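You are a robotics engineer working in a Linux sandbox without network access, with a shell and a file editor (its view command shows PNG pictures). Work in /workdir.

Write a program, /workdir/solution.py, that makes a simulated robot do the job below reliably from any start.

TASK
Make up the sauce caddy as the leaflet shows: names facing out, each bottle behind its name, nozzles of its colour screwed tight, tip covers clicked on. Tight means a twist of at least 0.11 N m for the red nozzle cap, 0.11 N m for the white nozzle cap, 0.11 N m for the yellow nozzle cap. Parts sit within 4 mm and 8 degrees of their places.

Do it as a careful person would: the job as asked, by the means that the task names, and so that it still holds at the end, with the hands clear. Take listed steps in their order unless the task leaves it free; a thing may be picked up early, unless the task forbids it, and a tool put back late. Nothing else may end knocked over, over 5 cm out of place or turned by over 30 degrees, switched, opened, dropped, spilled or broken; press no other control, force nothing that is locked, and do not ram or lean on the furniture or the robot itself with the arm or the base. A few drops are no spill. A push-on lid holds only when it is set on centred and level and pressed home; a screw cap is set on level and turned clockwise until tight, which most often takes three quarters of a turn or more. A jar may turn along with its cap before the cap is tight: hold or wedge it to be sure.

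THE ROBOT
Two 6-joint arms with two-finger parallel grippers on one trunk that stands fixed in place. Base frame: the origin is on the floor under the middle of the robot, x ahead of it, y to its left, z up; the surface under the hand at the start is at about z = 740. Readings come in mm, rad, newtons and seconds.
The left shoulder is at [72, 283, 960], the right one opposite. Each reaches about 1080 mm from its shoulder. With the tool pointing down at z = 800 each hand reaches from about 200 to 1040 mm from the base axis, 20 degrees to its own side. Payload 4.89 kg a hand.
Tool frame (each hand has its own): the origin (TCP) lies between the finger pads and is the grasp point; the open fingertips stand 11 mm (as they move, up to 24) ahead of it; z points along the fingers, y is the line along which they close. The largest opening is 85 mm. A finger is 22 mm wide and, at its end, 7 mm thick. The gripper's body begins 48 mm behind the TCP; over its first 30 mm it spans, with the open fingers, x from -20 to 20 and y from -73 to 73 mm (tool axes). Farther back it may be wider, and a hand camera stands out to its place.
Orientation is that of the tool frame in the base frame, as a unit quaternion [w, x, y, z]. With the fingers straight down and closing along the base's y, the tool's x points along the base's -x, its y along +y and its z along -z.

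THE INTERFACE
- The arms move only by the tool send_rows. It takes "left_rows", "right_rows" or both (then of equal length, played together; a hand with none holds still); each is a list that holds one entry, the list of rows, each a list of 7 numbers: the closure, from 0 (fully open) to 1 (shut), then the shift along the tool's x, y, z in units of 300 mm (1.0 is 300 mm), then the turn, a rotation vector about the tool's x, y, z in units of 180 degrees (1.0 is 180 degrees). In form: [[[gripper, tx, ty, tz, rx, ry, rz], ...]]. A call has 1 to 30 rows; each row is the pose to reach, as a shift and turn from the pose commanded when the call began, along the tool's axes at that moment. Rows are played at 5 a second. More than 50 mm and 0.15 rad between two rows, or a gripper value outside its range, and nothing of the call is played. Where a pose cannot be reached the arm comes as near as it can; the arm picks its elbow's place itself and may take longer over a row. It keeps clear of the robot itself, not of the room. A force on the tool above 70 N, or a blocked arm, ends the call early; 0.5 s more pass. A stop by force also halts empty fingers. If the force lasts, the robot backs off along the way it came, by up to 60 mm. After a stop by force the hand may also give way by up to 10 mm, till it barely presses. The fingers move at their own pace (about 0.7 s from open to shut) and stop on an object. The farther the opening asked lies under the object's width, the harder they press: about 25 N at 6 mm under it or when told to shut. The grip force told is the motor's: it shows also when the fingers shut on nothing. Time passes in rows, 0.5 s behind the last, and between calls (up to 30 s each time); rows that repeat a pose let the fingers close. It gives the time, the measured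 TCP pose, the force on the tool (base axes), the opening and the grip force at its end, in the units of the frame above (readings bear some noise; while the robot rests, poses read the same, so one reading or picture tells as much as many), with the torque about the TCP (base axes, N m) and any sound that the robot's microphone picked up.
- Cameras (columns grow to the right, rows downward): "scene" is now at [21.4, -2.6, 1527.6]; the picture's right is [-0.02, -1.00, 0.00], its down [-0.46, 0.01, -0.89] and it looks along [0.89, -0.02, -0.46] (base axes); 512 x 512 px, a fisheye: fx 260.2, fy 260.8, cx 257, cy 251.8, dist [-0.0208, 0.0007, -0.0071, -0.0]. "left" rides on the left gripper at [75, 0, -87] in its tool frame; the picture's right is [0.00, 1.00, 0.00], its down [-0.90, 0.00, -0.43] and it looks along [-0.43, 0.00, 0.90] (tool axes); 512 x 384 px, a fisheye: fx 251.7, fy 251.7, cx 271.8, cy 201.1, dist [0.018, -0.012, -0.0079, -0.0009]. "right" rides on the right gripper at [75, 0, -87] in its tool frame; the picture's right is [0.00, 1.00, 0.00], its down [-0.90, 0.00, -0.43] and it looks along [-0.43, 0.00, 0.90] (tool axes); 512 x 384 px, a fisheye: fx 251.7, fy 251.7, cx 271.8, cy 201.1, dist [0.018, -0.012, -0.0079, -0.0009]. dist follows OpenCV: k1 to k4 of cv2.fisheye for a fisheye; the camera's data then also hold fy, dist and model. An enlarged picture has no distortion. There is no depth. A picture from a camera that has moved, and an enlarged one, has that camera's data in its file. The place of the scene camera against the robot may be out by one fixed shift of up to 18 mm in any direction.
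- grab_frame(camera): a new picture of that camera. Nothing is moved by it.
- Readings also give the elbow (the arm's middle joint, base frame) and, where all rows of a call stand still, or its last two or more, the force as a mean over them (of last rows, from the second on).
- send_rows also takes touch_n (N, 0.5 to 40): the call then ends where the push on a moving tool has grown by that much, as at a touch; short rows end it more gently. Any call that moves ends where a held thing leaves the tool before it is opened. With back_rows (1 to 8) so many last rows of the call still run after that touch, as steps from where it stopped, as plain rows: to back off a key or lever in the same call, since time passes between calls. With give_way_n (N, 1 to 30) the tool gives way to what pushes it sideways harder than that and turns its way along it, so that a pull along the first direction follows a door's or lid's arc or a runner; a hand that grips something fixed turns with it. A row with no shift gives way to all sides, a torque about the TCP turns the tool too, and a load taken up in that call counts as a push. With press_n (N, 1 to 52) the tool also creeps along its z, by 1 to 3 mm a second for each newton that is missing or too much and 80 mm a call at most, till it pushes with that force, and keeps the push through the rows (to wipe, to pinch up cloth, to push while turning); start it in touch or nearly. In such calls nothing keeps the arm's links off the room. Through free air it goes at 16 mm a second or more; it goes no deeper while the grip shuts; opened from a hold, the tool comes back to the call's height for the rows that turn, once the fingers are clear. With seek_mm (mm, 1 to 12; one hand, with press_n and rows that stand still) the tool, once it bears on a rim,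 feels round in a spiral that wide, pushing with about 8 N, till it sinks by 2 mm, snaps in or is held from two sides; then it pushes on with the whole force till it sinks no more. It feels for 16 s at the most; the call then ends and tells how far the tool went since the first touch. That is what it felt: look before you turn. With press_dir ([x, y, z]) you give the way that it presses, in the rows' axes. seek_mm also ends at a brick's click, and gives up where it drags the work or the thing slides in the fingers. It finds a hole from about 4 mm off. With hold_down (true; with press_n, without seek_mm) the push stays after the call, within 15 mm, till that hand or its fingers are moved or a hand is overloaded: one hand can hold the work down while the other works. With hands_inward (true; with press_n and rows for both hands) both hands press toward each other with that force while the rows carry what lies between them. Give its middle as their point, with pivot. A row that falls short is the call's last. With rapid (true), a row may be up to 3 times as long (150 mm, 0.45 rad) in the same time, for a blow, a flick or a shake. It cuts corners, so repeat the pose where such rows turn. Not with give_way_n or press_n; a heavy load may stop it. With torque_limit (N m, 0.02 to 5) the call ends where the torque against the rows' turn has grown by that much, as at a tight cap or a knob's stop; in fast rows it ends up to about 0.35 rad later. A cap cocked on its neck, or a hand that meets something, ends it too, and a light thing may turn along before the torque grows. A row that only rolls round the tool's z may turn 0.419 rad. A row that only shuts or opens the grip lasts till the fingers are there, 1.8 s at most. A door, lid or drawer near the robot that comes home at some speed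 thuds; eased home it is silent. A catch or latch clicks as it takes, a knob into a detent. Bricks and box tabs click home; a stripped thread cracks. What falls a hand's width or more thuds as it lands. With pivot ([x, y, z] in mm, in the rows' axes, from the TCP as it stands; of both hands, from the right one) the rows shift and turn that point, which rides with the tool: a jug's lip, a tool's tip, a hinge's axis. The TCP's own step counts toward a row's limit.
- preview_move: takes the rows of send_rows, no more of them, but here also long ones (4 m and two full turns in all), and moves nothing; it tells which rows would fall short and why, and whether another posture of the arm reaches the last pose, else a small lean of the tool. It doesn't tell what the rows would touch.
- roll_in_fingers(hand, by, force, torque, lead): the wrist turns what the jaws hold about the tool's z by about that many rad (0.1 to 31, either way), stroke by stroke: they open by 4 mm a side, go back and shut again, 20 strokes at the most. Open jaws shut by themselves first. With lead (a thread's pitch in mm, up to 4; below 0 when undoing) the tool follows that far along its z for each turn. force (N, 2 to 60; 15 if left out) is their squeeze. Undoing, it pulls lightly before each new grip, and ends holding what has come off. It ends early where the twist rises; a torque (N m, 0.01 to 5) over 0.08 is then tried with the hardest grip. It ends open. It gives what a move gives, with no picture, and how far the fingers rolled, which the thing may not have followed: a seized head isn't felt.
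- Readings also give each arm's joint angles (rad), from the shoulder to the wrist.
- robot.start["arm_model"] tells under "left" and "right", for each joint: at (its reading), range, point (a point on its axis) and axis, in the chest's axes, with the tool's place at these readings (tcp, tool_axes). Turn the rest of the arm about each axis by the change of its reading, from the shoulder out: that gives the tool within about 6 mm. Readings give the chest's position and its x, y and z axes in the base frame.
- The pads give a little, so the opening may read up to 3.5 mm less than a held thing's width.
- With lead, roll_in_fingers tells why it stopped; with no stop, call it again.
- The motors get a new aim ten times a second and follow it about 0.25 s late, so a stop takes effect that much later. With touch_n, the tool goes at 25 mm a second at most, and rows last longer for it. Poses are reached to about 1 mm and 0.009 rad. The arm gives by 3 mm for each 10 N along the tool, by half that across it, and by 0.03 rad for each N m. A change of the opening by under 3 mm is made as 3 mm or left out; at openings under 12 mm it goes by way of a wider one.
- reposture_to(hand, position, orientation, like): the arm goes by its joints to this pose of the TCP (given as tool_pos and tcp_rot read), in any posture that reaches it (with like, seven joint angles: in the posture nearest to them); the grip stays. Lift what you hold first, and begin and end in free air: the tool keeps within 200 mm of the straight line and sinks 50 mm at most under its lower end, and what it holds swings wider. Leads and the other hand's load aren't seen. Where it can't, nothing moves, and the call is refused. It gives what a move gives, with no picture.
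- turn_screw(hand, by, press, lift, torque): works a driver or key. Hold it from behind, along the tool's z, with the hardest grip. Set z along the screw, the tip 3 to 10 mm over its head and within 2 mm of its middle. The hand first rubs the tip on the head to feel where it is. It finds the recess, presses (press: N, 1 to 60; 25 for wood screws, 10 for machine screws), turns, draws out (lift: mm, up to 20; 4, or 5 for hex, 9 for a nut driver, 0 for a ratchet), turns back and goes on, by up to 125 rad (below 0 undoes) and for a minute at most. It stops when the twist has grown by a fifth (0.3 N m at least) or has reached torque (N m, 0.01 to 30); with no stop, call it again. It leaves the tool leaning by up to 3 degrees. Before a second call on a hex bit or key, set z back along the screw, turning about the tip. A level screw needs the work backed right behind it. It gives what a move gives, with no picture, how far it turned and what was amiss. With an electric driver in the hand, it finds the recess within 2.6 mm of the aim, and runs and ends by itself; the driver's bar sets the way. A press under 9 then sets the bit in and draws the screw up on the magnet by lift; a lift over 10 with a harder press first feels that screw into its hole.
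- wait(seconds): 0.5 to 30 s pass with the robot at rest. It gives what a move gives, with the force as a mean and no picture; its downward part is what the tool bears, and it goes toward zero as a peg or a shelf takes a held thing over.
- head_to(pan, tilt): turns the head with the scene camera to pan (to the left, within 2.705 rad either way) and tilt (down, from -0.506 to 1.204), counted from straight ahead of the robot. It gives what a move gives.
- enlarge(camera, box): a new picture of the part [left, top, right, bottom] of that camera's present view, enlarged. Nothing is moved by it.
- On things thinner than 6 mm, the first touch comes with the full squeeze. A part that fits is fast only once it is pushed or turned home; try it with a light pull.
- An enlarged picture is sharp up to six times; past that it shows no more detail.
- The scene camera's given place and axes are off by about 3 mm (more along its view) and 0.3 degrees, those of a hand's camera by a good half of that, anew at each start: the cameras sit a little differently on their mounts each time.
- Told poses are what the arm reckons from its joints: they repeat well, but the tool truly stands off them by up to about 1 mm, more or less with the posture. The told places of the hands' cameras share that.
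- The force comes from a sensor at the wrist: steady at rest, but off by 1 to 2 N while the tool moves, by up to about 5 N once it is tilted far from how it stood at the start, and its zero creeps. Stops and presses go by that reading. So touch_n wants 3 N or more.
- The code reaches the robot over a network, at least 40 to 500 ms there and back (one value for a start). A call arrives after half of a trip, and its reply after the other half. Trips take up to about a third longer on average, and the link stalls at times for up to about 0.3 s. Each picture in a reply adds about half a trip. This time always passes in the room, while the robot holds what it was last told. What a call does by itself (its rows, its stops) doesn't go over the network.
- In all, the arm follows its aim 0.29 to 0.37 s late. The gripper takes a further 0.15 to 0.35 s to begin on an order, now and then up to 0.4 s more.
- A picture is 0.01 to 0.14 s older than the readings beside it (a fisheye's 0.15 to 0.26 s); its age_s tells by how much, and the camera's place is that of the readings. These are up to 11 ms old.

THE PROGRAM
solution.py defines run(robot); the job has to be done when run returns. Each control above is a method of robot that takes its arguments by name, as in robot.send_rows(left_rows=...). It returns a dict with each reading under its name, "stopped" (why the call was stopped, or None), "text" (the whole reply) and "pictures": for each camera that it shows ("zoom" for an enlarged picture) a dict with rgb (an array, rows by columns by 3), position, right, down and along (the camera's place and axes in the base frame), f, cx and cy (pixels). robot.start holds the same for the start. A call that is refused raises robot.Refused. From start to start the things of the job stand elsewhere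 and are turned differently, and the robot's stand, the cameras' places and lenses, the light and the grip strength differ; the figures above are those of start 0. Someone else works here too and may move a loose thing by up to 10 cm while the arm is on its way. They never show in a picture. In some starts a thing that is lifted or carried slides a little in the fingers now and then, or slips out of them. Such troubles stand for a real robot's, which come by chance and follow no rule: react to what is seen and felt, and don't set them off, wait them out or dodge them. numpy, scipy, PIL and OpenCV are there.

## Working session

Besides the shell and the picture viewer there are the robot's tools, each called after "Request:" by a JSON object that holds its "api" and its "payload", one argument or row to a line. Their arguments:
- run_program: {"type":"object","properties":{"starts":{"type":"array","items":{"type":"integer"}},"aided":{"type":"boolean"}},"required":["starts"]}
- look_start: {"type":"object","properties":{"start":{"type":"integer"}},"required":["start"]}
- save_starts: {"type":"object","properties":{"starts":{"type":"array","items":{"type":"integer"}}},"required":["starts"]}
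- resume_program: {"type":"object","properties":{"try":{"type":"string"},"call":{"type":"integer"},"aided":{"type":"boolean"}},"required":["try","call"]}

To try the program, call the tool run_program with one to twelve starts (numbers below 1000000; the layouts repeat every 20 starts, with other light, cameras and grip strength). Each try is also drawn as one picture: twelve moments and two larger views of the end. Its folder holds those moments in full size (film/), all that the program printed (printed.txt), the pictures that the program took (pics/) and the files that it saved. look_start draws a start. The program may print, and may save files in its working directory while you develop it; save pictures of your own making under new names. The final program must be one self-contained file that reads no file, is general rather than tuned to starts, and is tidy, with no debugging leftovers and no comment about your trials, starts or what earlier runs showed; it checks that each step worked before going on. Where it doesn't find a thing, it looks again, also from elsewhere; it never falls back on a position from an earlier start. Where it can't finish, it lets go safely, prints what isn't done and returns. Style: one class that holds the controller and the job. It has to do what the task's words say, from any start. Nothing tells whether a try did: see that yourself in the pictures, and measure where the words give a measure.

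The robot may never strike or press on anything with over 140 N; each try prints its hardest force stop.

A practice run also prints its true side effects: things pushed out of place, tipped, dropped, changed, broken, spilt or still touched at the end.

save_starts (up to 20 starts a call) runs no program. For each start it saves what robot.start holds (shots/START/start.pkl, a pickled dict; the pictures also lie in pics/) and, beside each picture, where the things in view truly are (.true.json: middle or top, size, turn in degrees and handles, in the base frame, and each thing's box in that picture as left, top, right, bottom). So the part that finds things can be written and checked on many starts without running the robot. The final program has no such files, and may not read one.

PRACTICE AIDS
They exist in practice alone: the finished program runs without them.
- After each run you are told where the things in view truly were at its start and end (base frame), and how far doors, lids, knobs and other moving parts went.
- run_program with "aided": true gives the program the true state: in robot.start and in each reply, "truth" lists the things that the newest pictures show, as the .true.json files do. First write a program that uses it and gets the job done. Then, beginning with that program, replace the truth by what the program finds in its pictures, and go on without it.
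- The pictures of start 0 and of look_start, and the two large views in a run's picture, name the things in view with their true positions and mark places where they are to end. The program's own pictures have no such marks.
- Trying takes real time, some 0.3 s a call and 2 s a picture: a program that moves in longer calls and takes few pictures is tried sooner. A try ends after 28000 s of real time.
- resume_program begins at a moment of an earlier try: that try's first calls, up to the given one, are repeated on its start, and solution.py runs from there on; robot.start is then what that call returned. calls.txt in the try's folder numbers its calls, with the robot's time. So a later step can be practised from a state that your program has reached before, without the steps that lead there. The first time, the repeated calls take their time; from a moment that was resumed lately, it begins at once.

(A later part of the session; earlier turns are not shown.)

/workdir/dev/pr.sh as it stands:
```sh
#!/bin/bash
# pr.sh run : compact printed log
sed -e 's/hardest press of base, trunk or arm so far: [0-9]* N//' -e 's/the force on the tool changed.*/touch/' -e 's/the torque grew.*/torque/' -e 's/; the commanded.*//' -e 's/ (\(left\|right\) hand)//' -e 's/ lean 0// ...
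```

Request:
{"api": "run_program", "payload": {
  "starts": [28,40,41,42,44,46,47,49,53,55,57,58],
  "aided": true
}}

```text
start 28: the program ran to its end; ended at 2061 s after 725 calls; force stops 0; side effects: none; picture: runs/020_start28/film.png
truly, at the start (base frame, mm): sauce caddy middle [778.0, 88.0, 764.0], turned 7.0 degrees; name strip middle [866.0, -183.0, 775.0], turned -96.0 degrees; red sauce bottle middle [654.0, 495.0, 811.0], turned -96.0 degrees; white sauce bottle middle [857.0, 248.0, 811.0], turned -89.0 degrees; yellow sauce bottle middle [689.0, 350.0, 811.0], turned -119.0 degrees; red nozzle cap middle [671.0, -36.0, 763.0], turned 174.0 degrees; red tip cover middle [820.0, -353.0, 747.0], turned 77.0 degrees; white nozzle cap middle [619.0, -234.0, 763.0], turned 15.0 degrees; white tip cover middle [806.0, -87.0, 749.0], turned -117.0 degrees; yellow nozzle cap middle [530.0, -190.0, 763.0], turned -101.0 degrees; yellow tip cover middle [764.0, -103.0, 747.0], turned 136.0 degrees
truly, at the end (base frame, mm): sauce caddy middle [778.0, 88.0, 764.0], turned 7.0 degrees; name strip middle [782.0, 50.0, 776.0], turned 7.0 degrees; red sauce bottle middle [706.0, 83.0, 820.0], turned 77.0 degrees; white sauce bottle middle [777.0, 93.0, 820.0], turned -101.0 degrees; yellow sauce bottle middle [849.0, 103.0, 820.0], turned -143.0 degrees; red nozzle cap middle [706.0, 83.0, 901.0], turned 15.0 degrees; red tip cover middle [619.0, -576.0, 749.0], turned 48.0 degrees; white nozzle cap middle [777.0, 93.0, 901.0], turned 26.0 degrees; white tip cover middle [806.0, -87.0, 749.0], turned -117.0 degrees; yellow nozzle cap middle [849.0, 103.0, 901.0], turned -73.0 degrees; yellow tip cover middle [764.0, -103.0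, 747.0], turned 136.0 degrees
#49 Trouble: the strip slipped.
#84 Trouble: the caddy is not where it was.
#135 Trouble: the red bottle slipped.
#153 Trouble: the caddy is not where it was.
#219 Trouble: the red cap slipped.
#298 Trouble: the white cap slipped.
#477 Trouble: the red cap is not where it was.
#513 Trouble: the red cover slipped.
#557 Trouble: the caddy is nowhere to be seen.
#598 Trouble: the caddy is nowhere to be seen.
#630 Trouble: the caddy is nowhere to be seen.
#662 Trouble: the caddy is nowhere to be seen.
#691 Trouble: the caddy is nowhere to be seen.
#724 Trouble: the caddy is nowhere to be seen.
#724 Giving up: the caddy is nowhere to be seen.
#725 Not done: red cover, white cover, yellow cover.

start 40: the program ran to its end; ended at 1766 s after 644 calls; force stops 0; side effects: none; picture: runs/020_start40/film.png
truly, at the start (base frame, mm): sauce caddy middle [645.0, 13.0, 764.0], turned 104.0 degrees; name strip middle [761.0, -265.0, 775.0], turned -90.0 degrees; red sauce bottle middle [534.0, 394.0, 811.0], turned 9.0 degrees; white sauce bottle middle [514.0, 145.0, 811.0], turned -60.0 degrees; yellow sauce bottle middle [606.0, 227.0, 811.0], turned -88.0 degrees; red nozzle cap middle [828.0, -220.0, 763.0], turned 165.0 degrees; red tip cover middle [619.0, -336.0, 747.0], turned -99.0 degrees; white nozzle cap middle [468.0, -283.0, 763.0], turned 70.0 degrees; white tip cover middle [607.0, -186.0, 749.0], turned -63.0 degrees; yellow nozzle cap middle [627.0, -444.0, 763.0], turned -140.0 degrees; yellow tip cover middle [566.0, -264.0, 747.0], turned 87.0 degrees; drying rest middle [761.0, -265.0, 753.0], turned -90.0 degrees; leaflet middle [987.0, -292.0, 873.0], turned -95.0 degrees
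truly, at the end (base frame, mm): sauce caddy middle [645.0, 13.0, 764.0], turned 104.0 degrees; name strip middle [681.0, 22.0, 776.0], turned 104.0 degrees; red sauce bottle middle [658.0, -58.0, 820.0], turned 135.0 degrees; white sauce bottle middle [641.0, 12.0, 820.0], turned -75.0 degrees; yellow sauce bottle middle [622.0, 82.0, 820.0], turned -115.0 degrees; red nozzle cap middle [658.0, -58.0, 901.0], turned 4.0 degrees; red tip cover middle [675.0, -391.0, 747.0], turned 180.0 degrees; white nozzle cap middle [641.0, 12.0, 901.0], turned -42.0 degrees; white tip cover middle [607.0, -186.0, 749.0], turned -63.0 degrees; yellow nozzle cap middle [622.0, 82.0, 901.0], turned 71.0 degrees; yellow tip cover middle [566.0, -264.0, 747.0], turned 87.0 degrees
#50 Trouble: the strip slipped.
#69 Trouble: the caddy is not where it was.
#118 Trouble: the red bottle slipped.
#154 Trouble: the caddy is not where it was.
#220 Trouble: the red cap slipped.
#317 Trouble: the white cap slipped.
#456 Trouble: the red cap is not where it was.
#488 Trouble: the caddy is nowhere to be seen.
#518 Trouble: the caddy is nowhere to be seen.
#548 Trouble: the caddy is nowhere to be seen.
#578 Trouble: the caddy is nowhere to be seen.
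#608 Trouble: the caddy is nowhere to be seen.
#638 Trouble: the caddy is nowhere to be seen.
#638 Giving up: the caddy is nowhere to be seen.
#644 Not done: red cover, white cover, yellow cover.

start 41: the program ran to its end; ended at 588 s after 249 calls; force stops 0; side effects: none; picture: runs/020_start41/film.png
truly, at the start (base frame, mm): sauce caddy middle [721.0, -146.0, 764.0], turned 92.0 degrees; name strip middle [800.0, -347.0, 775.0], turned -91.0 degrees; red sauce bottle middle [819.0, 242.0, 811.0], turned -141.0 degrees; white sauce bottle middle [768.0, 103.0, 811.0], turned -53.0 degrees; yellow sauce bottle middle [593.0, 173.0, 811.0], turned -60.0 degrees; red nozzle cap middle [591.0, -145.0, 763.0], turned 180.0 degrees; red tip cover middle [752.0, -536.0, 747.0], turned -21.0 degrees; white nozzle cap middle [634.0, -374.0, 763.0], turned -48.0 degrees; white tip cover middle [656.0, -296.0, 747.0], turned -125.0 degrees; yellow nozzle cap middle [567.0, -19.0, 763.0], turned 118.0 degrees; yellow tip cover middle [723.0, -430.0, 747.0], turned -113.0 degrees
truly, at the end (base frame, mm): sauce caddy middle [712.0, -33.0, 764.0], turned 79.0 degrees; name strip middle [750.0, -40.0, 776.0], turned 79.0 degrees; red sauce bottle middle [813.0, -1.0, 765.0], turned 161.0 degrees; white sauce bottle middle [768.0, 103.0, 811.0], turned -53.0 degrees; yellow sauce bottle middle [593.0, 173.0, 811.0], turned -60.0 degrees; red nozzle cap middle [591.0, -144.0, 763.0], turned 180.0 degrees; red tip cover middle [752.0, -536.0, 747.0], turned -21.0 degrees; white nozzle cap middle [634.0, -374.0, 763.0], turned -48.0 degrees; white tip cover middle [656.0, -296.0, 747.0], turned -125.0 degrees; yellow nozzle cap middle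 [567.0, -19.0, 763.0], turned 118.0 degrees; yellow tip cover middle [723.0, -430.0, 747.0], turned -113.0 degrees
#50 Trouble: the strip slipped.
#85 Trouble: the caddy is not where it was.
#136 Trouble: the red bottle slipped.
#170 Trouble: the left hand did not get to its place.
#172 Trouble: the left arm fell short.
#182 Trouble: the fingers missed the red bottle.
#195 Trouble: the fingers missed the red bottle.
#208 Trouble: the fingers missed the red bottle.
#221 Trouble: the fingers missed the red bottle.
#234 Trouble: the fingers missed the red bottle.
#247 Trouble: the fingers missed the red bottle.
#247 Giving up: the fingers missed the red bottle.
#249 Not done: red bottle, white bottle, yellow bottle, red cap, white cap, yellow cap, red cover, white cover, yellow cover.

start 42: the program ran to its end; ended at 237 s after 107 calls; force stops 0; side effects: none; picture: runs/020_start42/film.png
truly, at the start (base frame, mm): sauce caddy middle [622.0, -74.0, 764.0], turned -80.0 degrees; name strip middle [759.0, -326.0, 775.0], turned -96.0 degrees; red sauce bottle middle [500.0, 344.0, 811.0], turned 36.0 degrees; white sauce bottle middle [750.0, 102.0, 811.0], turned 7.0 degrees; yellow sauce bottle middle [598.0, 277.0, 811.0], turned -111.0 degrees; red nozzle cap middle [483.0, -236.0, 763.0], turned -45.0 degrees; red tip cover middle [733.0, -472.0, 747.0], turned 21.0 degrees; white nozzle cap middle [742.0, -113.0, 763.0], turned 4.0 degrees; white tip cover middle [767.0, -195.0, 747.0], turned -139.0 degrees; yellow nozzle cap middle [597.0, -310.0, 763.0], turned -98.0 degrees; yellow tip cover middle [675.0, -293.0, 749.0], turned -107.0 degrees; drying rest middle [759.0, -326.0, 753.0], turned -96.0 degrees; leaflet middle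 [943.0, -405.0, 873.0], turned -85.0 degrees
truly, at the end (base frame, mm): sauce caddy middle [623.0, -74.0, 764.0], turned -80.0 degrees; name strip middle [586.0, -81.0, 776.0], turned -80.0 degrees; red sauce bottle middle [471.0, 281.0, 765.0], turned 93.0 degrees; white sauce bottle middle [750.0, 102.0, 811.0], turned 7.0 degrees; yellow sauce bottle middle [598.0, 277.0, 811.0], turned -111.0 degrees; red nozzle cap middle [483.0, -236.0, 763.0], turned -45.0 degrees; red tip cover middle [733.0, -472.0, 747.0], turned 21.0 degrees; white nozzle cap middle [742.0, -113.0, 763.0], turned 4.0 degrees; white tip cover middle [767.0, -195.0, 747.0], turned -139.0 degrees; yellow nozzle cap middle [597.0, -310.0, 763.0], turned -98.0 degrees; yellow tip cover middle [675.0, -293.0, 749.0], turned -107.0 degrees
#86 Trouble: the red bottle slipped.
#95 Trouble: the right arm fell short.
#97 Trouble: the right arm fell short.
#99 Trouble: the right arm fell short.
#101 Trouble: the right arm fell short.
#103 Trouble: the right arm fell short.
#105 Trouble: the right arm fell short.
#105 Giving up: the right arm fell short.
#107 Not done: red bottle, white bottle, yellow bottle, red cap, white cap, yellow cap, red cover, white cover, yellow cover.

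start 44: the program ran to its end; ended at 1183 s after 496 calls; force stops 0; side effects: none; picture: runs/020_start44/film.png
truly, at the start (base frame, mm): sauce caddy middle [714.0, -58.0, 764.0], turned -87.0 degrees; name strip middle [736.0, -371.0, 775.0], turned -90.0 degrees; red sauce bottle middle [851.0, 410.0, 811.0], turned -135.0 degrees; white sauce bottle middle [640.0, 137.0, 811.0], turned -71.0 degrees; yellow sauce bottle middle [884.0, 156.0, 811.0], turned -135.0 degrees; red nozzle cap middle [892.0, -304.0, 763.0], turned 47.0 degrees; red tip cover middle [674.0, -502.0, 747.0], turned -42.0 degrees; white nozzle cap middle [904.0, -119.0, 763.0], turned 74.0 degrees; white tip cover middle [801.0, -170.0, 747.0], turned 60.0 degrees; yellow nozzle cap middle [620.0, -295.0, 763.0], turned 81.0 degrees; yellow tip cover middle [832.0, -324.0, 747.0], turned 84.0 degrees; drying rest middle [736.0, -371.0, 753.0], turned -90.0 degrees
truly, at the end (base frame, mm): sauce caddy middle [714.0, -58.0, 764.0], turned -87.0 degrees; name strip middle [677.0, -61.0, 776.0], turned -87.0 degrees; red sauce bottle middle [714.0, 13.0, 820.0], turned 129.0 degrees; white sauce bottle middle [719.0, -59.0, 820.0], turned -49.0 degrees; yellow sauce bottle middle [723.0, -131.0, 820.0], turned 177.0 degrees; red nozzle cap middle [714.0, 13.0, 901.0], turned -73.0 degrees; red tip cover middle [714.0, 13.0, 924.0], turned -155.0 degrees; white nozzle cap middle [719.0, -59.0, 901.0], turned -62.0 degrees; white tip cover middle [719.0, -59.0, 924.0], turned -158.0 degrees; yellow nozzle cap middle [723.0, -131.0, 901.0], turned -113.0 degrees; yellow tip cover middle [723.0, -131.0, 924.0], turned -179.0 degrees
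#115 Trouble: the red bottle slipped.
#208 Trouble: the red cap slipped.
#283 Trouble: the white cap slipped.
#291 Trouble: the white cap is not where it was.
#496 The caddy is made up.

start 46: the program ran to its end; ended at 1171 s after 497 calls; force stops 0; side effects: none; picture: runs/020_start46/film.png
truly, at the start (base frame, mm): sauce caddy middle [718.0, 106.0, 764.0], turned -85.0 degrees; name strip middle [894.0, -154.0, 775.0], turned -103.0 degrees; red sauce bottle middle [758.0, 480.0, 811.0], turned -167.0 degrees; white sauce bottle middle [663.0, 277.0, 811.0], turned 135.0 degrees; yellow sauce bottle middle [858.0, 295.0, 811.0], turned -65.0 degrees; red nozzle cap middle [720.0, -93.0, 763.0], turned -58.0 degrees; red tip cover middle [808.0, -194.0, 747.0], turned 44.0 degrees; white nozzle cap middle [742.0, -241.0, 763.0], turned -45.0 degrees; white tip cover middle [816.0, -97.0, 747.0], turned 22.0 degrees; yellow nozzle cap middle [926.0, 156.0, 763.0], turned 164.0 degrees; yellow tip cover middle [715.0, -178.0, 747.0], turned 160.0 degrees; drying rest middle [894.0, -154.0, 753.0], turned -103.0 degrees
truly, at the end (base frame, mm): sauce caddy middle [719.0, 107.0, 764.0], turned -85.0 degrees; name strip middle [682.0, 103.0, 776.0], turned -85.0 degrees; red sauce bottle middle [718.0, 178.0, 820.0], turned 160.0 degrees; white sauce bottle middle [725.0, 106.0, 820.0], turned 88.0 degrees; yellow sauce bottle middle [731.0, 35.0, 820.0], turned -112.0 degrees; red nozzle cap middle [718.0, 178.0, 901.0], turned -117.0 degrees; red tip cover middle [718.0, 178.0, 924.0], turned -146.0 degrees; white nozzle cap middle [725.0, 106.0, 901.0], turned 80.0 degrees; white tip cover middle [725.0, 106.0, 924.0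], turned -156.0 degrees; yellow nozzle cap middle [731.0, 35.0, 901.0], turned -50.0 degrees; yellow tip cover middle [731.0, 35.0, 924.0], turned -153.0 degrees
#88 Trouble: the red bottle slipped.
#187 Trouble: the red cap slipped.
#283 Trouble: the white cap slipped.
#497 The caddy is made up.

start 47: the program ran to its end; ended at 1197 s after 395 calls; force stops 0; side effects: none; picture: runs/020_start47/film.png
truly, at the start (base frame, mm): sauce caddy middle [653.0, 103.0, 764.0], turned -97.0 degrees; name strip middle [799.0, -62.0, 775.0], turned -85.0 degrees; red sauce bottle middle [763.0, 458.0, 811.0], turned 132.0 degrees; white sauce bottle middle [562.0, 329.0, 811.0], turned -100.0 degrees; yellow sauce bottle middle [687.0, 344.0, 811.0], turned -22.0 degrees; red nozzle cap middle [478.0, 101.0, 763.0], turned -67.0 degrees; red tip cover middle [763.0, -263.0, 747.0], turned -74.0 degrees; white nozzle cap middle [625.0, -144.0, 763.0], turned -100.0 degrees; white tip cover middle [555.0, 48.0, 747.0], turned 147.0 degrees; yellow nozzle cap middle [565.0, -74.0, 763.0], turned -131.0 degrees; yellow tip cover middle [599.0, -208.0, 749.0], turned -110.0 degrees; drying rest middle [799.0, -62.0, 753.0], turned -85.0 degrees; leaflet middle [997.0, -200.0, 873.0], turned -99.0 degrees
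truly, at the end (base frame, mm): sauce caddy middle [653.0, 103.0, 764.0], turned -97.0 degrees; name strip middle [658.0, 46.0, 791.0], turned -92.0 degrees; red sauce bottle middle [763.0, 458.0, 811.0], turned 132.0 degrees; white sauce bottle middle [562.0, 329.0, 811.0], turned -100.0 degrees; yellow sauce bottle middle [687.0, 344.0, 811.0], turned -22.0 degrees; red nozzle cap middle [478.0, 101.0, 763.0], turned -67.0 degrees; red tip cover middle [763.0, -263.0, 747.0], turned -74.0 degrees; white nozzle cap middle [625.0, -144.0, 763.0], turned -100.0 degrees; white tip cover middle [555.0, 48.0, 747.0], turned 147.0 degrees; yellow nozzle cap middle [565.0, -74.0, 763.0], turned -131.0 degrees; yellow tip cover middle [599.0, -208.0, 749.0], turned -110.0 degrees
#48 Trouble: the strip slipped.
#83 Trouble: the fingers missed the strip.
#111 Trouble: the left arm fell short.
#140 Trouble: the fingers missed the strip.
#158 Trouble: the fingers missed the strip.
#186 Trouble: the right arm fell short.
#215 Trouble: the fingers missed the strip.
#238 Trouble: the left arm fell short.
#276 Trouble: the right arm fell short.
#304 Trouble: the right arm fell short.
#333 Trouble: the fingers missed the strip.
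#361 Trouble: the left arm fell short.
#393 Trouble: the fingers missed the strip.
#393 Giving up: the fingers missed the strip.
#395 Not done: strip, red bottle, white bottle, yellow bottle, red cap, white cap, yellow cap, red cover, white cover, yellow cover.

start 49: the program ran to its end; ended at 942 s after 447 calls; force stops 0; side effects: none; picture: runs/020_start49/film.png
truly, at the start (base frame, mm): sauce caddy middle [659.0, 18.0, 764.0], turned -121.0 degrees; name strip middle [822.0, -205.0, 775.0], turned -85.0 degrees; red sauce bottle middle [602.0, 495.0, 811.0], turned 10.0 degrees; white sauce bottle middle [759.0, 274.0, 811.0], turned -117.0 degrees; yellow sauce bottle middle [596.0, 255.0, 811.0], turned 2.0 degrees; red nozzle cap middle [526.0, -172.0, 763.0], turned 42.0 degrees; red tip cover middle [709.0, -397.0, 747.0], turned 97.0 degrees; white nozzle cap middle [617.0, -226.0, 763.0], turned 82.0 degrees; white tip cover middle [696.0, -172.0, 747.0], turned -35.0 degrees; yellow nozzle cap middle [838.0, 21.0, 763.0], turned -66.0 degrees; yellow tip cover middle [761.0, -266.0, 747.0], turned 9.0 degrees
truly, at the end (base frame, mm): sauce caddy middle [660.0, 18.0, 764.0], turned -121.0 degrees; name strip middle [627.0, 36.0, 776.0], turned -121.0 degrees; red sauce bottle middle [701.0, 77.0, 820.0], turned -39.0 degrees; white sauce bottle middle [664.0, 16.0, 820.0], turned -99.0 degrees; yellow sauce bottle middle [627.0, -47.0, 820.0], turned 20.0 degrees; red nozzle cap middle [701.0, 77.0, 901.0], turned -96.0 degrees; red tip cover middle [701.0, 77.0, 924.0], turned 179.0 degrees; white nozzle cap middle [664.0, 16.0, 901.0], turned 110.0 degrees; white tip cover middle [664.0, 16.0, 924.0],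 turned -130.0 degrees; yellow nozzle cap middle [627.0, -47.0, 901.0], turned 84.0 degrees; yellow tip cover middle [627.0, -47.0, 924.0], turned -163.0 degrees
#85 Trouble: the red bottle slipped.
#159 Trouble: the red cap slipped.
#234 Trouble: the white cap slipped.
#447 The caddy is made up.

start 53: the program ran to its end; ended at 1946 s after 660 calls; force stops 0; side effects: none; picture: runs/020_start53/film.png
truly, at the start (base frame, mm): sauce caddy middle [632.0, -61.0, 764.0], turned -100.0 degrees; name strip middle [799.0, -290.0, 775.0], turned -79.0 degrees; red sauce bottle middle [650.0, 358.0, 811.0], turned -100.0 degrees; white sauce bottle middle [625.0, 133.0, 811.0], turned -90.0 degrees; yellow sauce bottle middle [660.0, 223.0, 811.0], turned -60.0 degrees; red nozzle cap middle [778.0, -91.0, 763.0], turned 16.0 degrees; red tip cover middle [647.0, -314.0, 747.0], turned 156.0 degrees; white nozzle cap middle [602.0, -487.0, 763.0], turned 5.0 degrees; white tip cover middle [689.0, -211.0, 749.0], turned -115.0 degrees; yellow nozzle cap middle [625.0, -225.0, 763.0], turned -20.0 degrees; yellow tip cover middle [780.0, -422.0, 747.0], turned -23.0 degrees; drying rest middle [799.0, -290.0, 753.0], turned -79.0 degrees
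truly, at the end (base frame, mm): sauce caddy middle [633.0, -62.0, 764.0], turned -100.0 degrees; name strip middle [596.0, -56.0, 776.0], turned -100.0 degrees; red sauce bottle middle [651.0, 8.0, 820.0], turned 134.0 degrees; white sauce bottle middle [638.0, -62.0, 820.0], turned -79.0 degrees; yellow sauce bottle middle [625.0, -133.0, 820.0], turned -110.0 degrees; red nozzle cap middle [651.0, 8.0, 901.0], turned -87.0 degrees; red tip cover middle [457.0, -650.0, 747.0], turned -89.0 degrees; white nozzle cap middle [638.0, -62.0, 901.0], turned 178.0 degrees; white tip cover middle [689.0, -211.0, 749.0], turned -115.0 degrees; yellow nozzle cap middle [625.0, -133.0, 901.0], turned 55.0 degrees; yellow tip cover middle [780.0, -422.0, 747.0], turned -23.0 degrees
#48 Trouble: the caddy is not where it was.
#95 Trouble: the red bottle slipped.
#129 Trouble: the caddy is not where it was.
#201 Trouble: the red cap slipped.
#285 Trouble: the white cap slipped.
#447 Trouble: the red cap is not where it was.
#485 Trouble: the caddy is nowhere to be seen.
#519 Trouble: the caddy is nowhere to be seen.
#553 Trouble: the caddy is nowhere to be seen.
#587 Trouble: the caddy is nowhere to be seen.
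#621 Trouble: the caddy is nowhere to be seen.
#655 Trouble: the caddy is nowhere to be seen.
#655 Giving up: the caddy is nowhere to be seen.
#660 Not done: red cover, white cover, yellow cover.

start 55: the program ran to its end; ended at 2868 s after 986 calls; force stops 0; side effects: none; picture: runs/020_start55/film.png
truly, at the start (base frame, mm): sauce caddy middle [628.0, -70.0, 764.0], turned -89.0 degrees; name strip middle [764.0, -385.0, 775.0], turned -86.0 degrees; red sauce bottle middle [525.0, 203.0, 811.0], turned -174.0 degrees; white sauce bottle middle [728.0, 10.0, 811.0], turned -111.0 degrees; yellow sauce bottle middle [704.0, 202.0, 811.0], turned 148.0 degrees; red nozzle cap middle [556.0, -453.0, 763.0], turned -99.0 degrees; red tip cover middle [596.0, -369.0, 747.0], turned -168.0 degrees; white nozzle cap middle [490.0, -225.0, 763.0], turned 20.0 degrees; white tip cover middle [707.0, -217.0, 747.0], turned -33.0 degrees; yellow nozzle cap middle [502.0, -104.0, 763.0], turned -177.0 degrees; yellow tip cover middle [576.0, -290.0, 749.0], turned -119.0 degrees; drying rest middle [764.0, -385.0, 753.0], turned -86.0 degrees
truly, at the end (base frame, mm): sauce caddy middle [622.0, -68.0, 764.0], turned -87.0 degrees; name strip middle [585.0, -70.0, 776.0], turned -87.0 degrees; red sauce bottle middle [622.0, 4.0, 820.0], turned 33.0 degrees; white sauce bottle middle [628.0, -68.0, 820.0], turned -139.0 degrees; yellow sauce bottle middle [631.0, -140.0, 820.0], turned 110.0 degrees; red nozzle cap middle [622.0, 4.0, 901.0], turned -100.0 degrees; red tip cover middle [456.0, -648.0, 747.0], turned -89.0 degrees; white nozzle cap middle [628.0, -68.0, 901.0], turned -165.0 degrees; white tip cover middle [707.0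, -217.0, 747.0], turned -33.0 degrees; yellow nozzle cap middle [631.0, -140.0, 901.0], turned 17.0 degrees; yellow tip cover middle [576.0, -290.0, 749.0], turned -119.0 degrees
#49 Trouble: the strip slipped.
#69 Trouble: the caddy is not where it was.
#117 Trouble: the red bottle slipped.
#156 Trouble: the caddy is not where it was.
#157 Trouble: the left arm was stopped on its way.
#236 Trouble: the red cap slipped.
#259 Trouble: the red cap slipped.
#337 Trouble: the white cap slipped.
#345 Trouble: the white cap is not where it was.
#347 Trouble: no hand reaches the place of the white cap.
#376 Trouble: the caddy is nowhere to be seen.
#399 Trouble: no hand reaches the place of the white cap.
#432 Trouble: the caddy is nowhere to be seen.
#465 Trouble: the caddy is nowhere to be seen.
#470 Trouble: no hand reaches the place of the white cap.
#506 Trouble: the caddy is nowhere to be seen.
#525 Trouble: no hand reaches the place of the white cap.
#537 Trouble: no hand reaches the place of the white cap.
#569 Trouble: the caddy is nowhere to be seen.
#671 Trouble: the yellow cap slipped.
#751 Trouble: the red cap is not where it was.
#793 Trouble: the caddy is nowhere to be seen.
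#831 Trouble: the caddy is nowhere to be seen.
#869 Trouble: the caddy is nowhere to be seen.
#904 Trouble: the caddy is nowhere to be seen.
#943 Trouble: the caddy is nowhere to be seen.
#981 Trouble: the caddy is nowhere to be seen.
#981 Giving up: the caddy is nowhere to be seen.
#986 Not done: red cover, white cover, yellow cover.

start 57: the program ran to its end; ended at 2338 s after 761 calls; force stops 1, the hardest at 102 N; side effects: none; picture: runs/020_start57/film.png
truly, at the start (base frame, mm): sauce caddy middle [822.0, -70.0, 764.0], turned -84.0 degrees; name strip middle [909.0, -346.0, 775.0], turned -87.0 degrees; red sauce bottle middle [895.0, 293.0, 811.0], turned -98.0 degrees; white sauce bottle middle [810.0, 169.0, 811.0], turned -177.0 degrees; yellow sauce bottle middle [905.0, 181.0, 811.0], turned -125.0 degrees; red nozzle cap middle [985.0, -148.0, 763.0], turned 147.0 degrees; red tip cover middle [811.0, -415.0, 747.0], turned 130.0 degrees; white nozzle cap middle [635.0, -167.0, 763.0], turned -58.0 degrees; white tip cover middle [817.0, -266.0, 747.0], turned -103.0 degrees; yellow nozzle cap middle [720.0, -181.0, 763.0], turned 157.0 degrees; yellow tip cover middle [720.0, -234.0, 749.0], turned -55.0 degrees; drying rest middle [909.0, -346.0, 753.0], turned -87.0 degrees
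truly, at the end (base frame, mm): sauce caddy middle [823.0, -70.0, 764.0], turned -84.0 degrees; name strip middle [786.0, -74.0, 776.0], turned -84.0 degrees; red sauce bottle middle [820.0, 3.0, 820.0], turned -41.0 degrees; white sauce bottle middle [828.0, -69.0, 820.0], turned 135.0 degrees; yellow sauce bottle middle [835.0, -142.0, 820.0], turned 174.0 degrees; red nozzle cap middle [820.0, 3.0, 901.0], turned -163.0 degrees; red tip cover middle [820.0, 3.0, 924.0], turned -170.0 degrees; white nozzle cap middle [828.0, -69.0, 901.0], turned 177.0 degrees; white tip cover middle [726.0, -115.0, 747.0], turned 0.0 degrees; yellow nozzle cap middle [835.0, -142.0, 901.0], turned 171.0 degrees; yellow tip cover middle [720.0, -234.0, 749.0], turned -55.0 degrees
#50 Trouble: the caddy is not where it was.
#100 Trouble: the red bottle slipped.
#134 Trouble: the caddy is not where it was.
#205 Trouble: the red cap slipped.
#246 Trouble: the red cap is not where it was.
#318 Trouble: the white cap slipped.
#521 Trouble: the white cap is not where it was.
#523 Trouble: the right arm was stopped on its way.
#569 Trouble: the caddy is nowhere to be seen.
#608 Trouble: the caddy is nowhere to be seen.
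#647 Trouble: the caddy is nowhere to be seen.
#682 Trouble: the caddy is nowhere to be seen.
#721 Trouble: the caddy is nowhere to be seen.
#760 Trouble: the caddy is nowhere to be seen.
#760 Giving up: the caddy is nowhere to be seen.
#761 Not done: white cover, yellow cover.

start 58: the program ran to its end; ended at 1506 s after 548 calls; force stops 0; side effects: none; picture: runs/020_start58/film.png
truly, at the start (base frame, mm): sauce caddy middle [803.0, -12.0, 764.0], turned -94.0 degrees; name strip middle [907.0, -275.0, 775.0], turned -93.0 degrees; red sauce bottle middle [662.0, 324.0, 811.0], turned -1.0 degrees; white sauce bottle middle [726.0, 162.0, 811.0], turned 2.0 degrees; yellow sauce bottle middle [713.0, 245.0, 811.0], turned 115.0 degrees; red nozzle cap middle [649.0, -247.0, 763.0], turned 128.0 degrees; red tip cover middle [820.0, -377.0, 747.0], turned -142.0 degrees; white nozzle cap middle [768.0, -310.0, 763.0], turned -45.0 degrees; white tip cover middle [783.0, -195.0, 747.0], turned -70.0 degrees; yellow nozzle cap middle [947.0, 99.0, 763.0], turned -27.0 degrees; yellow tip cover middle [840.0, -212.0, 747.0], turned -50.0 degrees
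truly, at the end (base frame, mm): sauce caddy middle [804.0, -12.0, 764.0], turned -94.0 degrees; name strip middle [766.0, -9.0, 776.0], turned -94.0 degrees; red sauce bottle middle [814.0, 60.0, 820.0], turned 20.0 degrees; white sauce bottle middle [809.0, -13.0, 820.0], turned -22.0 degrees; yellow sauce bottle middle [805.0, -85.0, 820.0], turned 52.0 degrees; red nozzle cap middle [814.0, 60.0, 901.0], turned -17.0 degrees; red tip cover middle [820.0, -377.0, 747.0], turned -142.0 degrees; white nozzle cap middle [768.0, -310.0, 763.0], turned -45.0 degrees; white tip cover middle [783.0, -195.0, 747.0], turned -70.0 degrees; yellow nozzle cap middle [947.0, 99.0, 763.0], turned -27.0 degrees; yellow tip cover middle [786.0, -216.0, 747.0], turned 6.0 degrees
#49 Trouble: the strip slipped.
#68 Trouble: the caddy is not where it was.
#152 Trouble: the red bottle slipped.
#196 Trouble: the caddy is not where it was.
#205 Trouble: the red bottle slipped.
#221 Trouble: the left arm was stopped on its way.
#294 Trouble: the red cap slipped.
#358 Trouble: no hand reaches the place of the white cap.
#393 Trouble: the caddy is nowhere to be seen.
#427 Trouble: the caddy is nowhere to be seen.
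#457 Trouble: the caddy is nowhere to be seen.
#487 Trouble: the caddy is nowhere to be seen.
#517 Trouble: the caddy is nowhere to be seen.
#547 Trouble: the caddy is nowhere to be seen.
#547 Giving up: the caddy is nowhere to be seen.
#548 Not done: white cap, yellow cap, red cover, white cover, yellow cover.
```

```bash
cd /workdir; p(){ bash dev/pr.sh $1 | awk -v a=$2 -v b=$3 '{n=substr($1,2)+0} n>=a && n<=b' | cut -c1-200; }; p 020_start57 488 545; echo; p 020_start40 448 490
```

```text
#491    right {'touch_n': 6} [807.5, -410.9, 768.5] F [2.9, 0.0, 1.0] T [0.12, 0.37, -0.05] w 34.00
#498 in hand red cover moved [ 0.33  0.09 -0.26] 0.71 [0.9  0.9  0.47 0.37 0.26 0.61]
#498 refit red cap [821.3   2.3 900.9] yaw -80.1 0.96 err [ 1.3 -0.7 -0.1]
#502    right {'touch_n': 4} [799.6, -1.6, 931.4] F [0.5, 2.7, 1.6] T [-0.18, 0.06, -0.27] w 14.50 stopped in row 12: touch
#502 cover on [-0.13 -0.45 38.18]
#503    right {'press_n': 13.3} [799.4, -1.7, 930.0] F [1.3, 2.6, 13.0] T [-0.19, -0.15, -0.28] w 14.50 heard: snap
#503 cover pressed 0.30 13 [-0.05 -0.41 37.14]
#505 fetch white cover 0.25 ('right', (4, 0), array([ 816.01, -272.79,  768.05, -103.25,  -30.  ]))
#509 pick white cover [ 816.9 -266.6  747.6] yaw -102.5 lean 90 0.96 TRUE [817.0, -266.0, 747.0] yaw -103.0 tilt 90 err [-0.1 -0.6  0.6]
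#514    right {'touch_n': 6} [815.6, -272.1, 767.9] F [-0.8, 0.5, -1.8] T [0.04, -0.11, -0.12] w 33.70
#521 in hand white cover moved [ 0.21  0.08 -0.07] 0.67 [0.68 0.91 0.18 0.53 0.56 0.72]
#521 refit white cap [846.9 -74.2 901.1] yaw -80.1 0.19 err [19.9 -5.2  0.1]
#521 Trouble: the white cap is not where it was.
#523    right {} [788.5, -91.7, 948.2] F [3.1, 2.5, 4.4] T [-0.19, -0.08, -0.42] w 14.50 stops so far: 1, the hardest at 102 N stopped in row 6: the force on the tool passed its limit at 102 N (the re
#523 Trouble: the right arm was stopped on its way.
#524    right {} [787.5, -91.2, 966.0] F [0.6, 3.6, 0.0] T [-0.21, 0.03, -0.4] w 14.50 stops so far: 1, the hardest at 102 N
#525    right {} [725.2, -109.6, 813.1] F [4.3, -0.8, 0.7] T [0.2, 0.51, -0.25] w 14.50 stops so far: 1, the hardest at 102 N
#526    right {'touch_n': 3.5} [725.0, -109.6, 768.3] F [4.2, -1.6, 1.2] T [0.32, 0.45, -0.22] w 14.50 stops so far: 1, the hardest at 102 N stopped in row 15: touch
#527    right {} [725.0, -109.6, 768.4] F [4.1, -1.7, 1.0] T [0.34, 0.46, -0.22] w 34.30 stops so far: 1, the hardest at 102 N
#528    right {} [725.3, -109.8, 803.4] F [4.2, -1.2, 0.3] T [0.22, 0.49, -0.25] w 34.30 stops so far: 1, the hardest at 102 N
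#529    right {} [725.2, -109.8, 803.3] F [4.2, -1.2, 0.2] T [0.2, 0.48, -0.25] w 85.10 stops so far: 1, the hardest at 102 N
#530    right {} [743.9, -107.9, 857.5] F [1.3, -0.9, -1.1] T [0.13, 0.18, 0.0] w 85.10 stops so far: 1, the hardest at 102 N
#531 inspect white cover [ 726.5 -115.   747.3] yaw 89.4 lean 90 1.00 [1.   1.   0.84 0.83] TRUE [726.0, -115.0, 747.0] yaw 0.0 tilt 90 err [ 0.5 -0.   0.3]
#532    right {} [792.5, -93.2, 946.4] F [0.1, 0.6, -1.3] T [-0.05, -0.07, -0.02] w 85.10 stops so far: 1, the hardest at 102 N
#533 inspect caddy NONE
#534    right {} [858.5, -89.9, 954.4] F [0.5, -1.5, -2.1] T [0.27, 0.08, -0.03] w 85.10 stops so far: 1, the hardest at 102 N
#535 inspect caddy NONE
#536    right {} [449.0, -649.4, 1120.2] F [1.1, -0.4, -1.6] T [0.07, 0.16, -0.02] w 85.10 stops so far: 1, the hardest at 102 N
#539 search caddy [825.5 -64.3 764.5] yaw -84.0 0.47 err [2.3 5.7 0.5] dyaw -0.0
#540    right {} [778.1, -100.6, 946.6] F [-0.4, 0.6, -1.3] T [-0.03, -0.1, -0.03] w 85.10 stops so far: 1, the hardest at 102 N
#541 inspect caddy NONE
#542    right {} [854.3, -116.3, 946.6] F [-0.6, -1.1, -3.2] T [0.28, 0.06, -0.14] w 85.10 stops so far: 1, the hardest at 102 N
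#543 inspect caddy NONE
#544    right {} [806.5, -149.8, 998.8] F [0.6, 0.8, -1.3] T [-0.08, 0.06, -0.01] w 85.10 stops so far: 1, the hardest at 102 N
#545 search caddy [ 827.5 -113.2  764.5] yaw -84.0 0.12 err [  4.3 -43.2   0.5] dyaw -0.0

#449    right {'touch_n': 6} [618.3, -341.7, 767.7] F [-0.3, -2.1, -2.7] T [0.42, -0.05, 0.0] w 33.50
#456 in hand red cover moved [ 0.13  0.1  -0.07] 0.61 [0.93 0.92 0.48 0.44 0.31 0.47]
#456 refit red cap [628.6 -65.1 901.2] yaw 107.3 0.43 err [-29.4  -7.1   0.2]
#456 Trouble: the red cap is not where it was.
#462 inspect caddy NONE
#464 inspect caddy NONE
#468 search caddy [637.2  14.6 764.5] yaw 104.0 0.23 err [-7.6  1.7  0.5] dyaw 0.0
#470 search caddy [747.7 -41.  764.5] yaw 132.0 0.08 err [102.9 -53.9   0.5] dyaw 28.0
#472 search caddy [643.6   8.9 764.5] yaw 104.0 0.24 err [-1.2 -4.1  0.5] dyaw 0.0
#474 search caddy [636.1  63.5 764.5] yaw -76.0 0.23 err [-8.7 50.6  0.5] dyaw -180.0
#476 search caddy [654.2 -58.1 764.5] yaw -76.0 0.14 err [  9.4 -71.    0.5] dyaw -180.0
#478 search caddy [572.5 123.8 764.5] yaw 100.0 0.00 err [-72.3 110.9   0.5] dyaw -4.0
#481 search caddy NONE
#484 search caddy NONE
#488 search caddy NONE
#488 Trouble: the caddy is nowhere to be seen.
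```

```bash
cd /workdir; p(){ bash dev/pr.sh $1 | awk -v a=$2 -v b=$3 '{n=substr($1,2)+0} n>=a && n<=b' | cut -c1-230; }; p 020_start41 134 200; echo; p 020_start42 84 100; grep -h "out of reach" runs/020*/notes.txt | grep -o "(row [0-9]*: [^;]*" | sed 's/row [0-9]*//' | sort | uniq -c
```

```text
#135 DROPPED red bottle [655.5  35.5 948.9]
#136 Trouble: the red bottle slipped.
#141 inspect red bottle [623.1  39.3 766.7] yaw 160.4 lean 90 0.59 [0.66 0.48 0.36] TRUE [620.0, 42.0, 784.0] yaw -74.0 tilt 114 err [  3.1  -2.7 -17.3] WRONGLEAN
#143 inspect red bottle [624.9  39.1 774.3] yaw 161.6 lean 103 0.51 [0.61 0.53 0.53 0.47] TRUE [620.0, 42.0, 784.0] yaw -74.0 tilt 114 err [ 4.9 -2.9 -9.7]
#143 fetch red bottle inf None
#143 relay red bottle 4.78 [797.9  -30.78 822.48] right (5, 0) [613.03  43.11 777.77 161.55 -42.73]
#148 pick red bottle [623.5  39.  774.5] yaw 161.5 lean 102 0.67 TRUE [620.0, 42.0, 784.0] yaw -74.0 tilt 114 err [ 3.5 -3.  -9.5]
#153    right {'touch_n': 6} [611.4, 43.1, 778.6] F [0.8, -1.1, 1.6] T [0.19, 0.22, -0.03] w 78.50
#158    right {'touch_n': 3.5} [797.6, -29.8, 817.4] F [-0.1, -0.1, -1.1] T [-0.22, -0.04, -0.14] w 48.80
#163 inspect red bottle [807.3   0.1 766. ] yaw 70.5 lean 91 0.84 [0.82 0.51 0.38] TRUE [808.0, 0.0, 765.0] yaw 161.0 tilt 90 err [-0.7  0.1  1. ]
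#163 fetch red bottle inf None
#163 relay red bottle 4.61 [696.03 206.87 818.48] left (6, 0) [809.8    7.34 773.77  70.55 -19.28]
#168 pick red bottle [808.   1. 765.] yaw 70.9 lean 90 0.79 TRUE [808.0, 0.0, 765.0] yaw 161.0 tilt 90 err [-0.  1.  0.]
#170 Trouble: the left hand did not get to its place.
#170 fetch red bottle inf None
#170 relay red bottle 4.46 [696.03 206.87 818.48] left (6, 0) [810.43   8.09 772.98  70.85 -18.06]
#172 Trouble: the left arm fell short.
#172 fetch red bottle inf None
#172 relay red bottle 4.46 [696.03 206.87 818.48] left (6, 0) [810.43   8.09 772.98  70.85 -18.06]
#175 pick red bottle [812.6  -0.9 766. ] yaw 71.1 lean 89 0.99 TRUE [813.0, -1.0, 765.0] yaw 161.0 tilt 90 err [-0.4  0.1  1. ]
#180    left {'touch_n': 6} [815.4, 5.3, 780.0] F [0.6, 1.4, 1.3] T [-0.18, 0.17, 0.0] w 78.50 stopped in row 6: touch
#182 Trouble: the fingers missed the red bottle.
#185 inspect red bottle [813.2  -2.3 765.4] yaw 70.9 lean 91 0.90 [0.89 0.71 0.33] TRUE [813.0, -1.0, 765.0] yaw 161.0 tilt 90 err [ 0.2 -1.3  0.4]
#185 fetch red bottle inf None
#185 relay red bottle 4.14 [696.03 206.87 818.48] left (6, 0) [815.69   4.85 773.29  70.86 -18.55]
#188 pick red bottle [812.6  -0.9 766. ] yaw 71.2 lean 89 0.98 TRUE [813.0, -1.0, 765.0] yaw 161.0 tilt 90 err [-0.4  0.1  1. ]
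#193    left {'touch_n': 6} [814.9, 6.7, 780.5] F [1.6, 1.2, 1.6] T [-0.19, 0.19, 0.0] w 78.50 stopped in row 5: touch
#195 Trouble: the fingers missed the red bottle.
#198 inspect red bottle [813.4  -1.9 765.2] yaw 71.0 lean 90 0.90 [0.86 0.69 0.33] TRUE [813.0, -1.0, 765.0] yaw 161.0 tilt 90 err [ 0.4 -0.9  0.2]
#198 fetch red bottle inf None
#198 relay red bottle 4.13 [696.03 206.87 818.48] left (6, 0) [815.82   5.2  773.08  71.04 -18.23]

#85 DROPPED red bottle [489.6 280.4 899.2]
#86 Trouble: the red bottle slipped.
#91 inspect red bottle [471.3 280.8 765.1] yaw -176.9 lean 90 0.71 [1.   0.69 0.26] TRUE [471.0, 281.0, 765.0] yaw 93.0 tilt 90 err [ 0.3 -0.2  0.1]
#91 fetch red bottle 4.97 ('right', (3, 0), array([437.2 , 278.89, 766.51, 183.15, -60.14]))
#95    right {} [438.2, 187.5, 921.3] F [0.9, -1.4, 0.2] T [0.13, 0.07, 0.11] w 85.20 right hand out of reach, approached as far as the arm can: row 13 (row 13: the arm would meet the other arm; short
#95 Trouble: the right arm fell short.
#95 fetch red bottle 4.97 ('right', (3, 0), array([437.2 , 278.89, 766.51, 183.15, -60.14]))
#97    right {} [438.2, 187.4, 921.5] F [1.0, -1.2, 0.4] T [0.13, 0.1, 0.09] w 85.20 right hand out of reach, approached as far as the arm can: row 1 (row 1: the arm would meet the other arm; short by
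#97 Trouble: the right arm fell short.
#97 fetch red bottle 4.97 ('right', (3, 0), array([437.2 , 278.89, 766.51, 183.15, -60.14]))
#99    right {} [438.2, 187.4, 921.5] F [0.8, -1.4, 0.2] T [0.13, 0.06, 0.11] w 85.20 right hand out of reach, approached as far as the arm can: row 1 (row 1: the arm would meet the other arm; short b
#99 Trouble: the right arm fell short.
#99 fetch red bottle 4.97 ('right', (3, 0), array([437.2 , 278.89, 766.51, 183.15, -60.14]))
      3 (: joint 3 at its end (1 is at the shoulder)
     12 (: the arm would meet the other arm
```

```bash
cd /workdir; p(){ bash dev/pr.sh $1 | awk -v a=$2 -v b=$3 '{n=substr($1,2)+0} n>=a && n<=b' | cut -c1-230; }; p 020_start47 46 190; echo;  p 020_start55 335 350; echo; p 020_start58 355 360
```

```text
#47 DROPPED strip [636.6  85.5 889. ]
#48 Trouble: the strip slipped.
#53 inspect strip NONE
#55 inspect strip NONE
#59 search strip [639.3 -48.6 742. ] yaw 0.0 lean 90 0.36 TRUE [658.0, 46.0, 791.0] yaw -92.0 tilt 90 err [-18.7 -94.6 -49. ]
#61 inspect strip NONE
#64 inspect strip NONE
#66 search strip [336.3  45.8 767.5] yaw 90.0 0.47 TRUE [658.0, 46.0, 791.0] yaw -92.0 tilt 90 err [-321.7   -0.2  -23.5] WRONGLEAN
#68 inspect strip NONE
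#70 inspect strip [ 328.2 -109.2  771.4] yaw -89.9 lean 157 0.36 [0.64 0.51 0.5  0.48] TRUE [658.0, 46.0, 791.0] yaw -92.0 tilt 90 err [-329.8 -155.2  -19.6] WRONGLEAN
#70 fetch strip 2.53 ('left', (0, 0), array([ 320.03, -103.31,  808.89,  -88.65,   -2.96]))
#75 pick strip [ 321.8 -110.4  771.6] yaw -90.3 lean 25 0.90 TRUE [658.0, 46.0, 791.0] yaw -92.0 tilt 90 err [-336.2 -156.4  -19.4] WRONGLEAN
#80    left {'touch_n': 6} [313.5, -103.1, 808.5] F [0.7, -0.1, 0.4] T [0.02, 0.1, 0.02] w 28.50
#83 Trouble: the fingers missed the strip.
#86 inspect strip NONE
#88 inspect strip NONE
#92 search strip [641.9 -48.7 742. ] yaw 0.0 lean 90 0.36 TRUE [658.0, 46.0, 791.0] yaw -92.0 tilt 90 err [-16.1 -94.7 -49. ]
#94 inspect strip NONE
#97 inspect strip [591.4 -53.8 747.7] yaw 172.2 lean 81 0.36 [0.22 0.22 0.21 0.21] TRUE [658.0, 46.0, 791.0] yaw -92.0 tilt 90 err [-66.6 -99.8 -43.3]
#99 search strip [335.3 -83.  767.5] yaw 90.0 0.31 TRUE [658.0, 46.0, 791.0] yaw -92.0 tilt 90 err [-322.7 -129.   -23.5] WRONGLEAN
#101 search strip [336.2  47.3 767.5] yaw 90.0 0.48 TRUE [658.0, 46.0, 791.0] yaw -92.0 tilt 90 err [-321.8    1.3  -23.5] WRONGLEAN
#103 inspect strip NONE
#105 inspect strip NONE
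#108 search strip [ 343.5 -273.5  764.8] yaw 90.0 lean 30 0.48 TRUE [658.0, 46.0, 791.0] yaw -92.0 tilt 90 err [-314.5 -319.5  -26.2] WRONGLEAN
#111    left {} [294.6, -225.0, 941.8] F [1.6, -0.6, -0.2] T [0.07, 0.23, -0.02] w 84.80 left hand out of reach, approached as far as the arm can: row 14 (row 14: the arm would meet the other arm; sho
#111 Trouble: the left arm fell short.
#116 search strip [642.3 -48.7 742. ] yaw 0.0 lean 90 0.36 TRUE [658.0, 46.0, 791.0] yaw -92.0 tilt 90 err [-15.7 -94.7 -49. ]
#118 inspect strip NONE
#121 inspect strip NONE
#123 search strip [335.1  47.8 767.5] yaw 90.0 0.46 TRUE [658.0, 46.0, 791.0] yaw -92.0 tilt 90 err [-322.9    1.8  -23.5] WRONGLEAN
#125 inspect strip NONE
#127 inspect strip [ 326.6 -104.   769.2] yaw -90.0 lean 160 0.36 [0.7  0.55 0.53 0.46] TRUE [658.0, 46.0, 791.0] yaw -92.0 tilt 90 err [-331.4 -150.   -21.8] WRONGLEAN
#127 fetch strip 2.54 ('left', (0, 0), array([319.72, -97.07, 807.  , -89.47,  -1.46]))
#132 pick strip [ 322.8 -103.9  769.3] yaw -90.4 lean 23 0.85 TRUE [658.0, 46.0, 791.0] yaw -92.0 tilt 90 err [-335.2 -149.9  -21.7] WRONGLEAN
#137    left {'touch_n': 6} [315.3, -96.2, 806.2] F [0.5, -0.3, 0.6] T [0.06, 0.08, 0.02] w 28.50
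#140 Trouble: the fingers missed the strip.
#143 inspect strip NONE
#145 inspect strip [321.6  67.4 766.5] yaw -90.2 lean 153 0.39 [0.8  0.76 0.76 0.72] TRUE [658.0, 46.0, 791.0] yaw -92.0 tilt 90 err [-336.4   21.4  -24.5] WRONGLEAN
#145 fetch strip 2.49 ('right', (0, 180), array([312.35,  59.  , 802.99,  90.12,   0.59]))
#150 pick strip [320.9  64.2 766.3] yaw -90.3 lean 29 0.82 TRUE [658.0, 46.0, 791.0] yaw -92.0 tilt 90 err [-337.1   18.2  -24.7] WRONGLEAN
#155    right {'touch_n': 6} [310.7, 56.5, 803.1] F [-0.5, -0.6, 0.9] T [0.06, -0.08, 0.04] w 28.00
#158 Trouble: the fingers missed the strip.
#161 inspect strip NONE
#163 inspect strip [321.  -98.5 757.6] yaw 88.5 lean 58 0.38 [0.56 0.56 0.52 0.51] TRUE [658.0, 46.0, 791.0] yaw -92.0 tilt 90 err [-337.  -144.5  -33.4] WRONGLEAN
#167 search strip [642.  -48.6 742. ] yaw 0.0 lean 90 0.36 TRUE [658.0, 46.0, 791.0] yaw -92.0 tilt 90 err [-16.  -94.6 -49. ]
#169 inspect strip NONE
#172 inspect strip [577.5 -54.1 774.7] yaw 174.7 lean 16 0.36 [0.23 0.22 0.22 0.21] TRUE [658.0, 46.0, 791.0] yaw -92.0 tilt 90 err [ -80.5 -100.1  -16.3] WRONGLEAN
#174 search strip [335.4  47.6 767.5] yaw 90.0 0.48 TRUE [658.0, 46.0, 791.0] yaw -92.0 tilt 90 err [-322.6    1.6  -23.5] WRONGLEAN
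#176 inspect strip NONE
#178 inspect strip NONE
#180 search strip [335.6 -79.7 767.5] yaw 90.0 0.31 TRUE [658.0, 46.0, 791.0] yaw -92.0 tilt 90 err [-322.4 -125.7  -23.5] WRONGLEAN
#183 search strip [342.2 272.8 764.8] yaw 90.0 lean 30 0.51 TRUE [658.0, 46.0, 791.0] yaw -92.0 tilt 90 err [-315.8  226.8  -26.2] WRONGLEAN
#186    right {} [292.9, 222.0, 941.7] F [-0.4, 0.0, -0.1] T [-0.02, -0.07, 0.02] w 85.10 right hand out of reach, approached as far as the arm can: row 14 (row 14: the arm would meet the other arm; s
#186 Trouble: the right arm fell short.

#336 DROPPED white cap [447.1 -44.5 791.5]
#337 Trouble: the white cap slipped.
#342 inspect white cap [436.1 -64.9 763.6] yaw 0.0 1.00 [0.97 0.31 0.18 0.17] err [0.1 0.1 0.6]
#342 plans {'right': ((4.407081374237914), (array([619.53, -68.15, 847.21,   0.  ,  74.  ]), 33)), 'left': (inf, False)}
#342 fetch white cap 4.41 ('right', (0, 0), array([436.11, -64.89, 764.86,  30.  ,   0.  ]))
#345 pick white cap [436.  -64.6 763.6] yaw 0.0 0.01 err [ 54.  -45.6   0.6]
#345 Trouble: the white cap is not where it was.
#347 inspect white cap [382.6 -18.6 763.6] yaw 0.0 0.70 [0.96 0.41 0.2  0.18] err [0.6 0.4 0.6]
#347 plans {'right': (inf, False), 'left': (inf, False)}
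#347 Trouble: no hand reaches the place of the white cap.
#349 inspect caddy NONE

#358 plans {'right': (inf, False), 'left': (inf, False)}
#358 Trouble: no hand reaches the place of the white cap.
```

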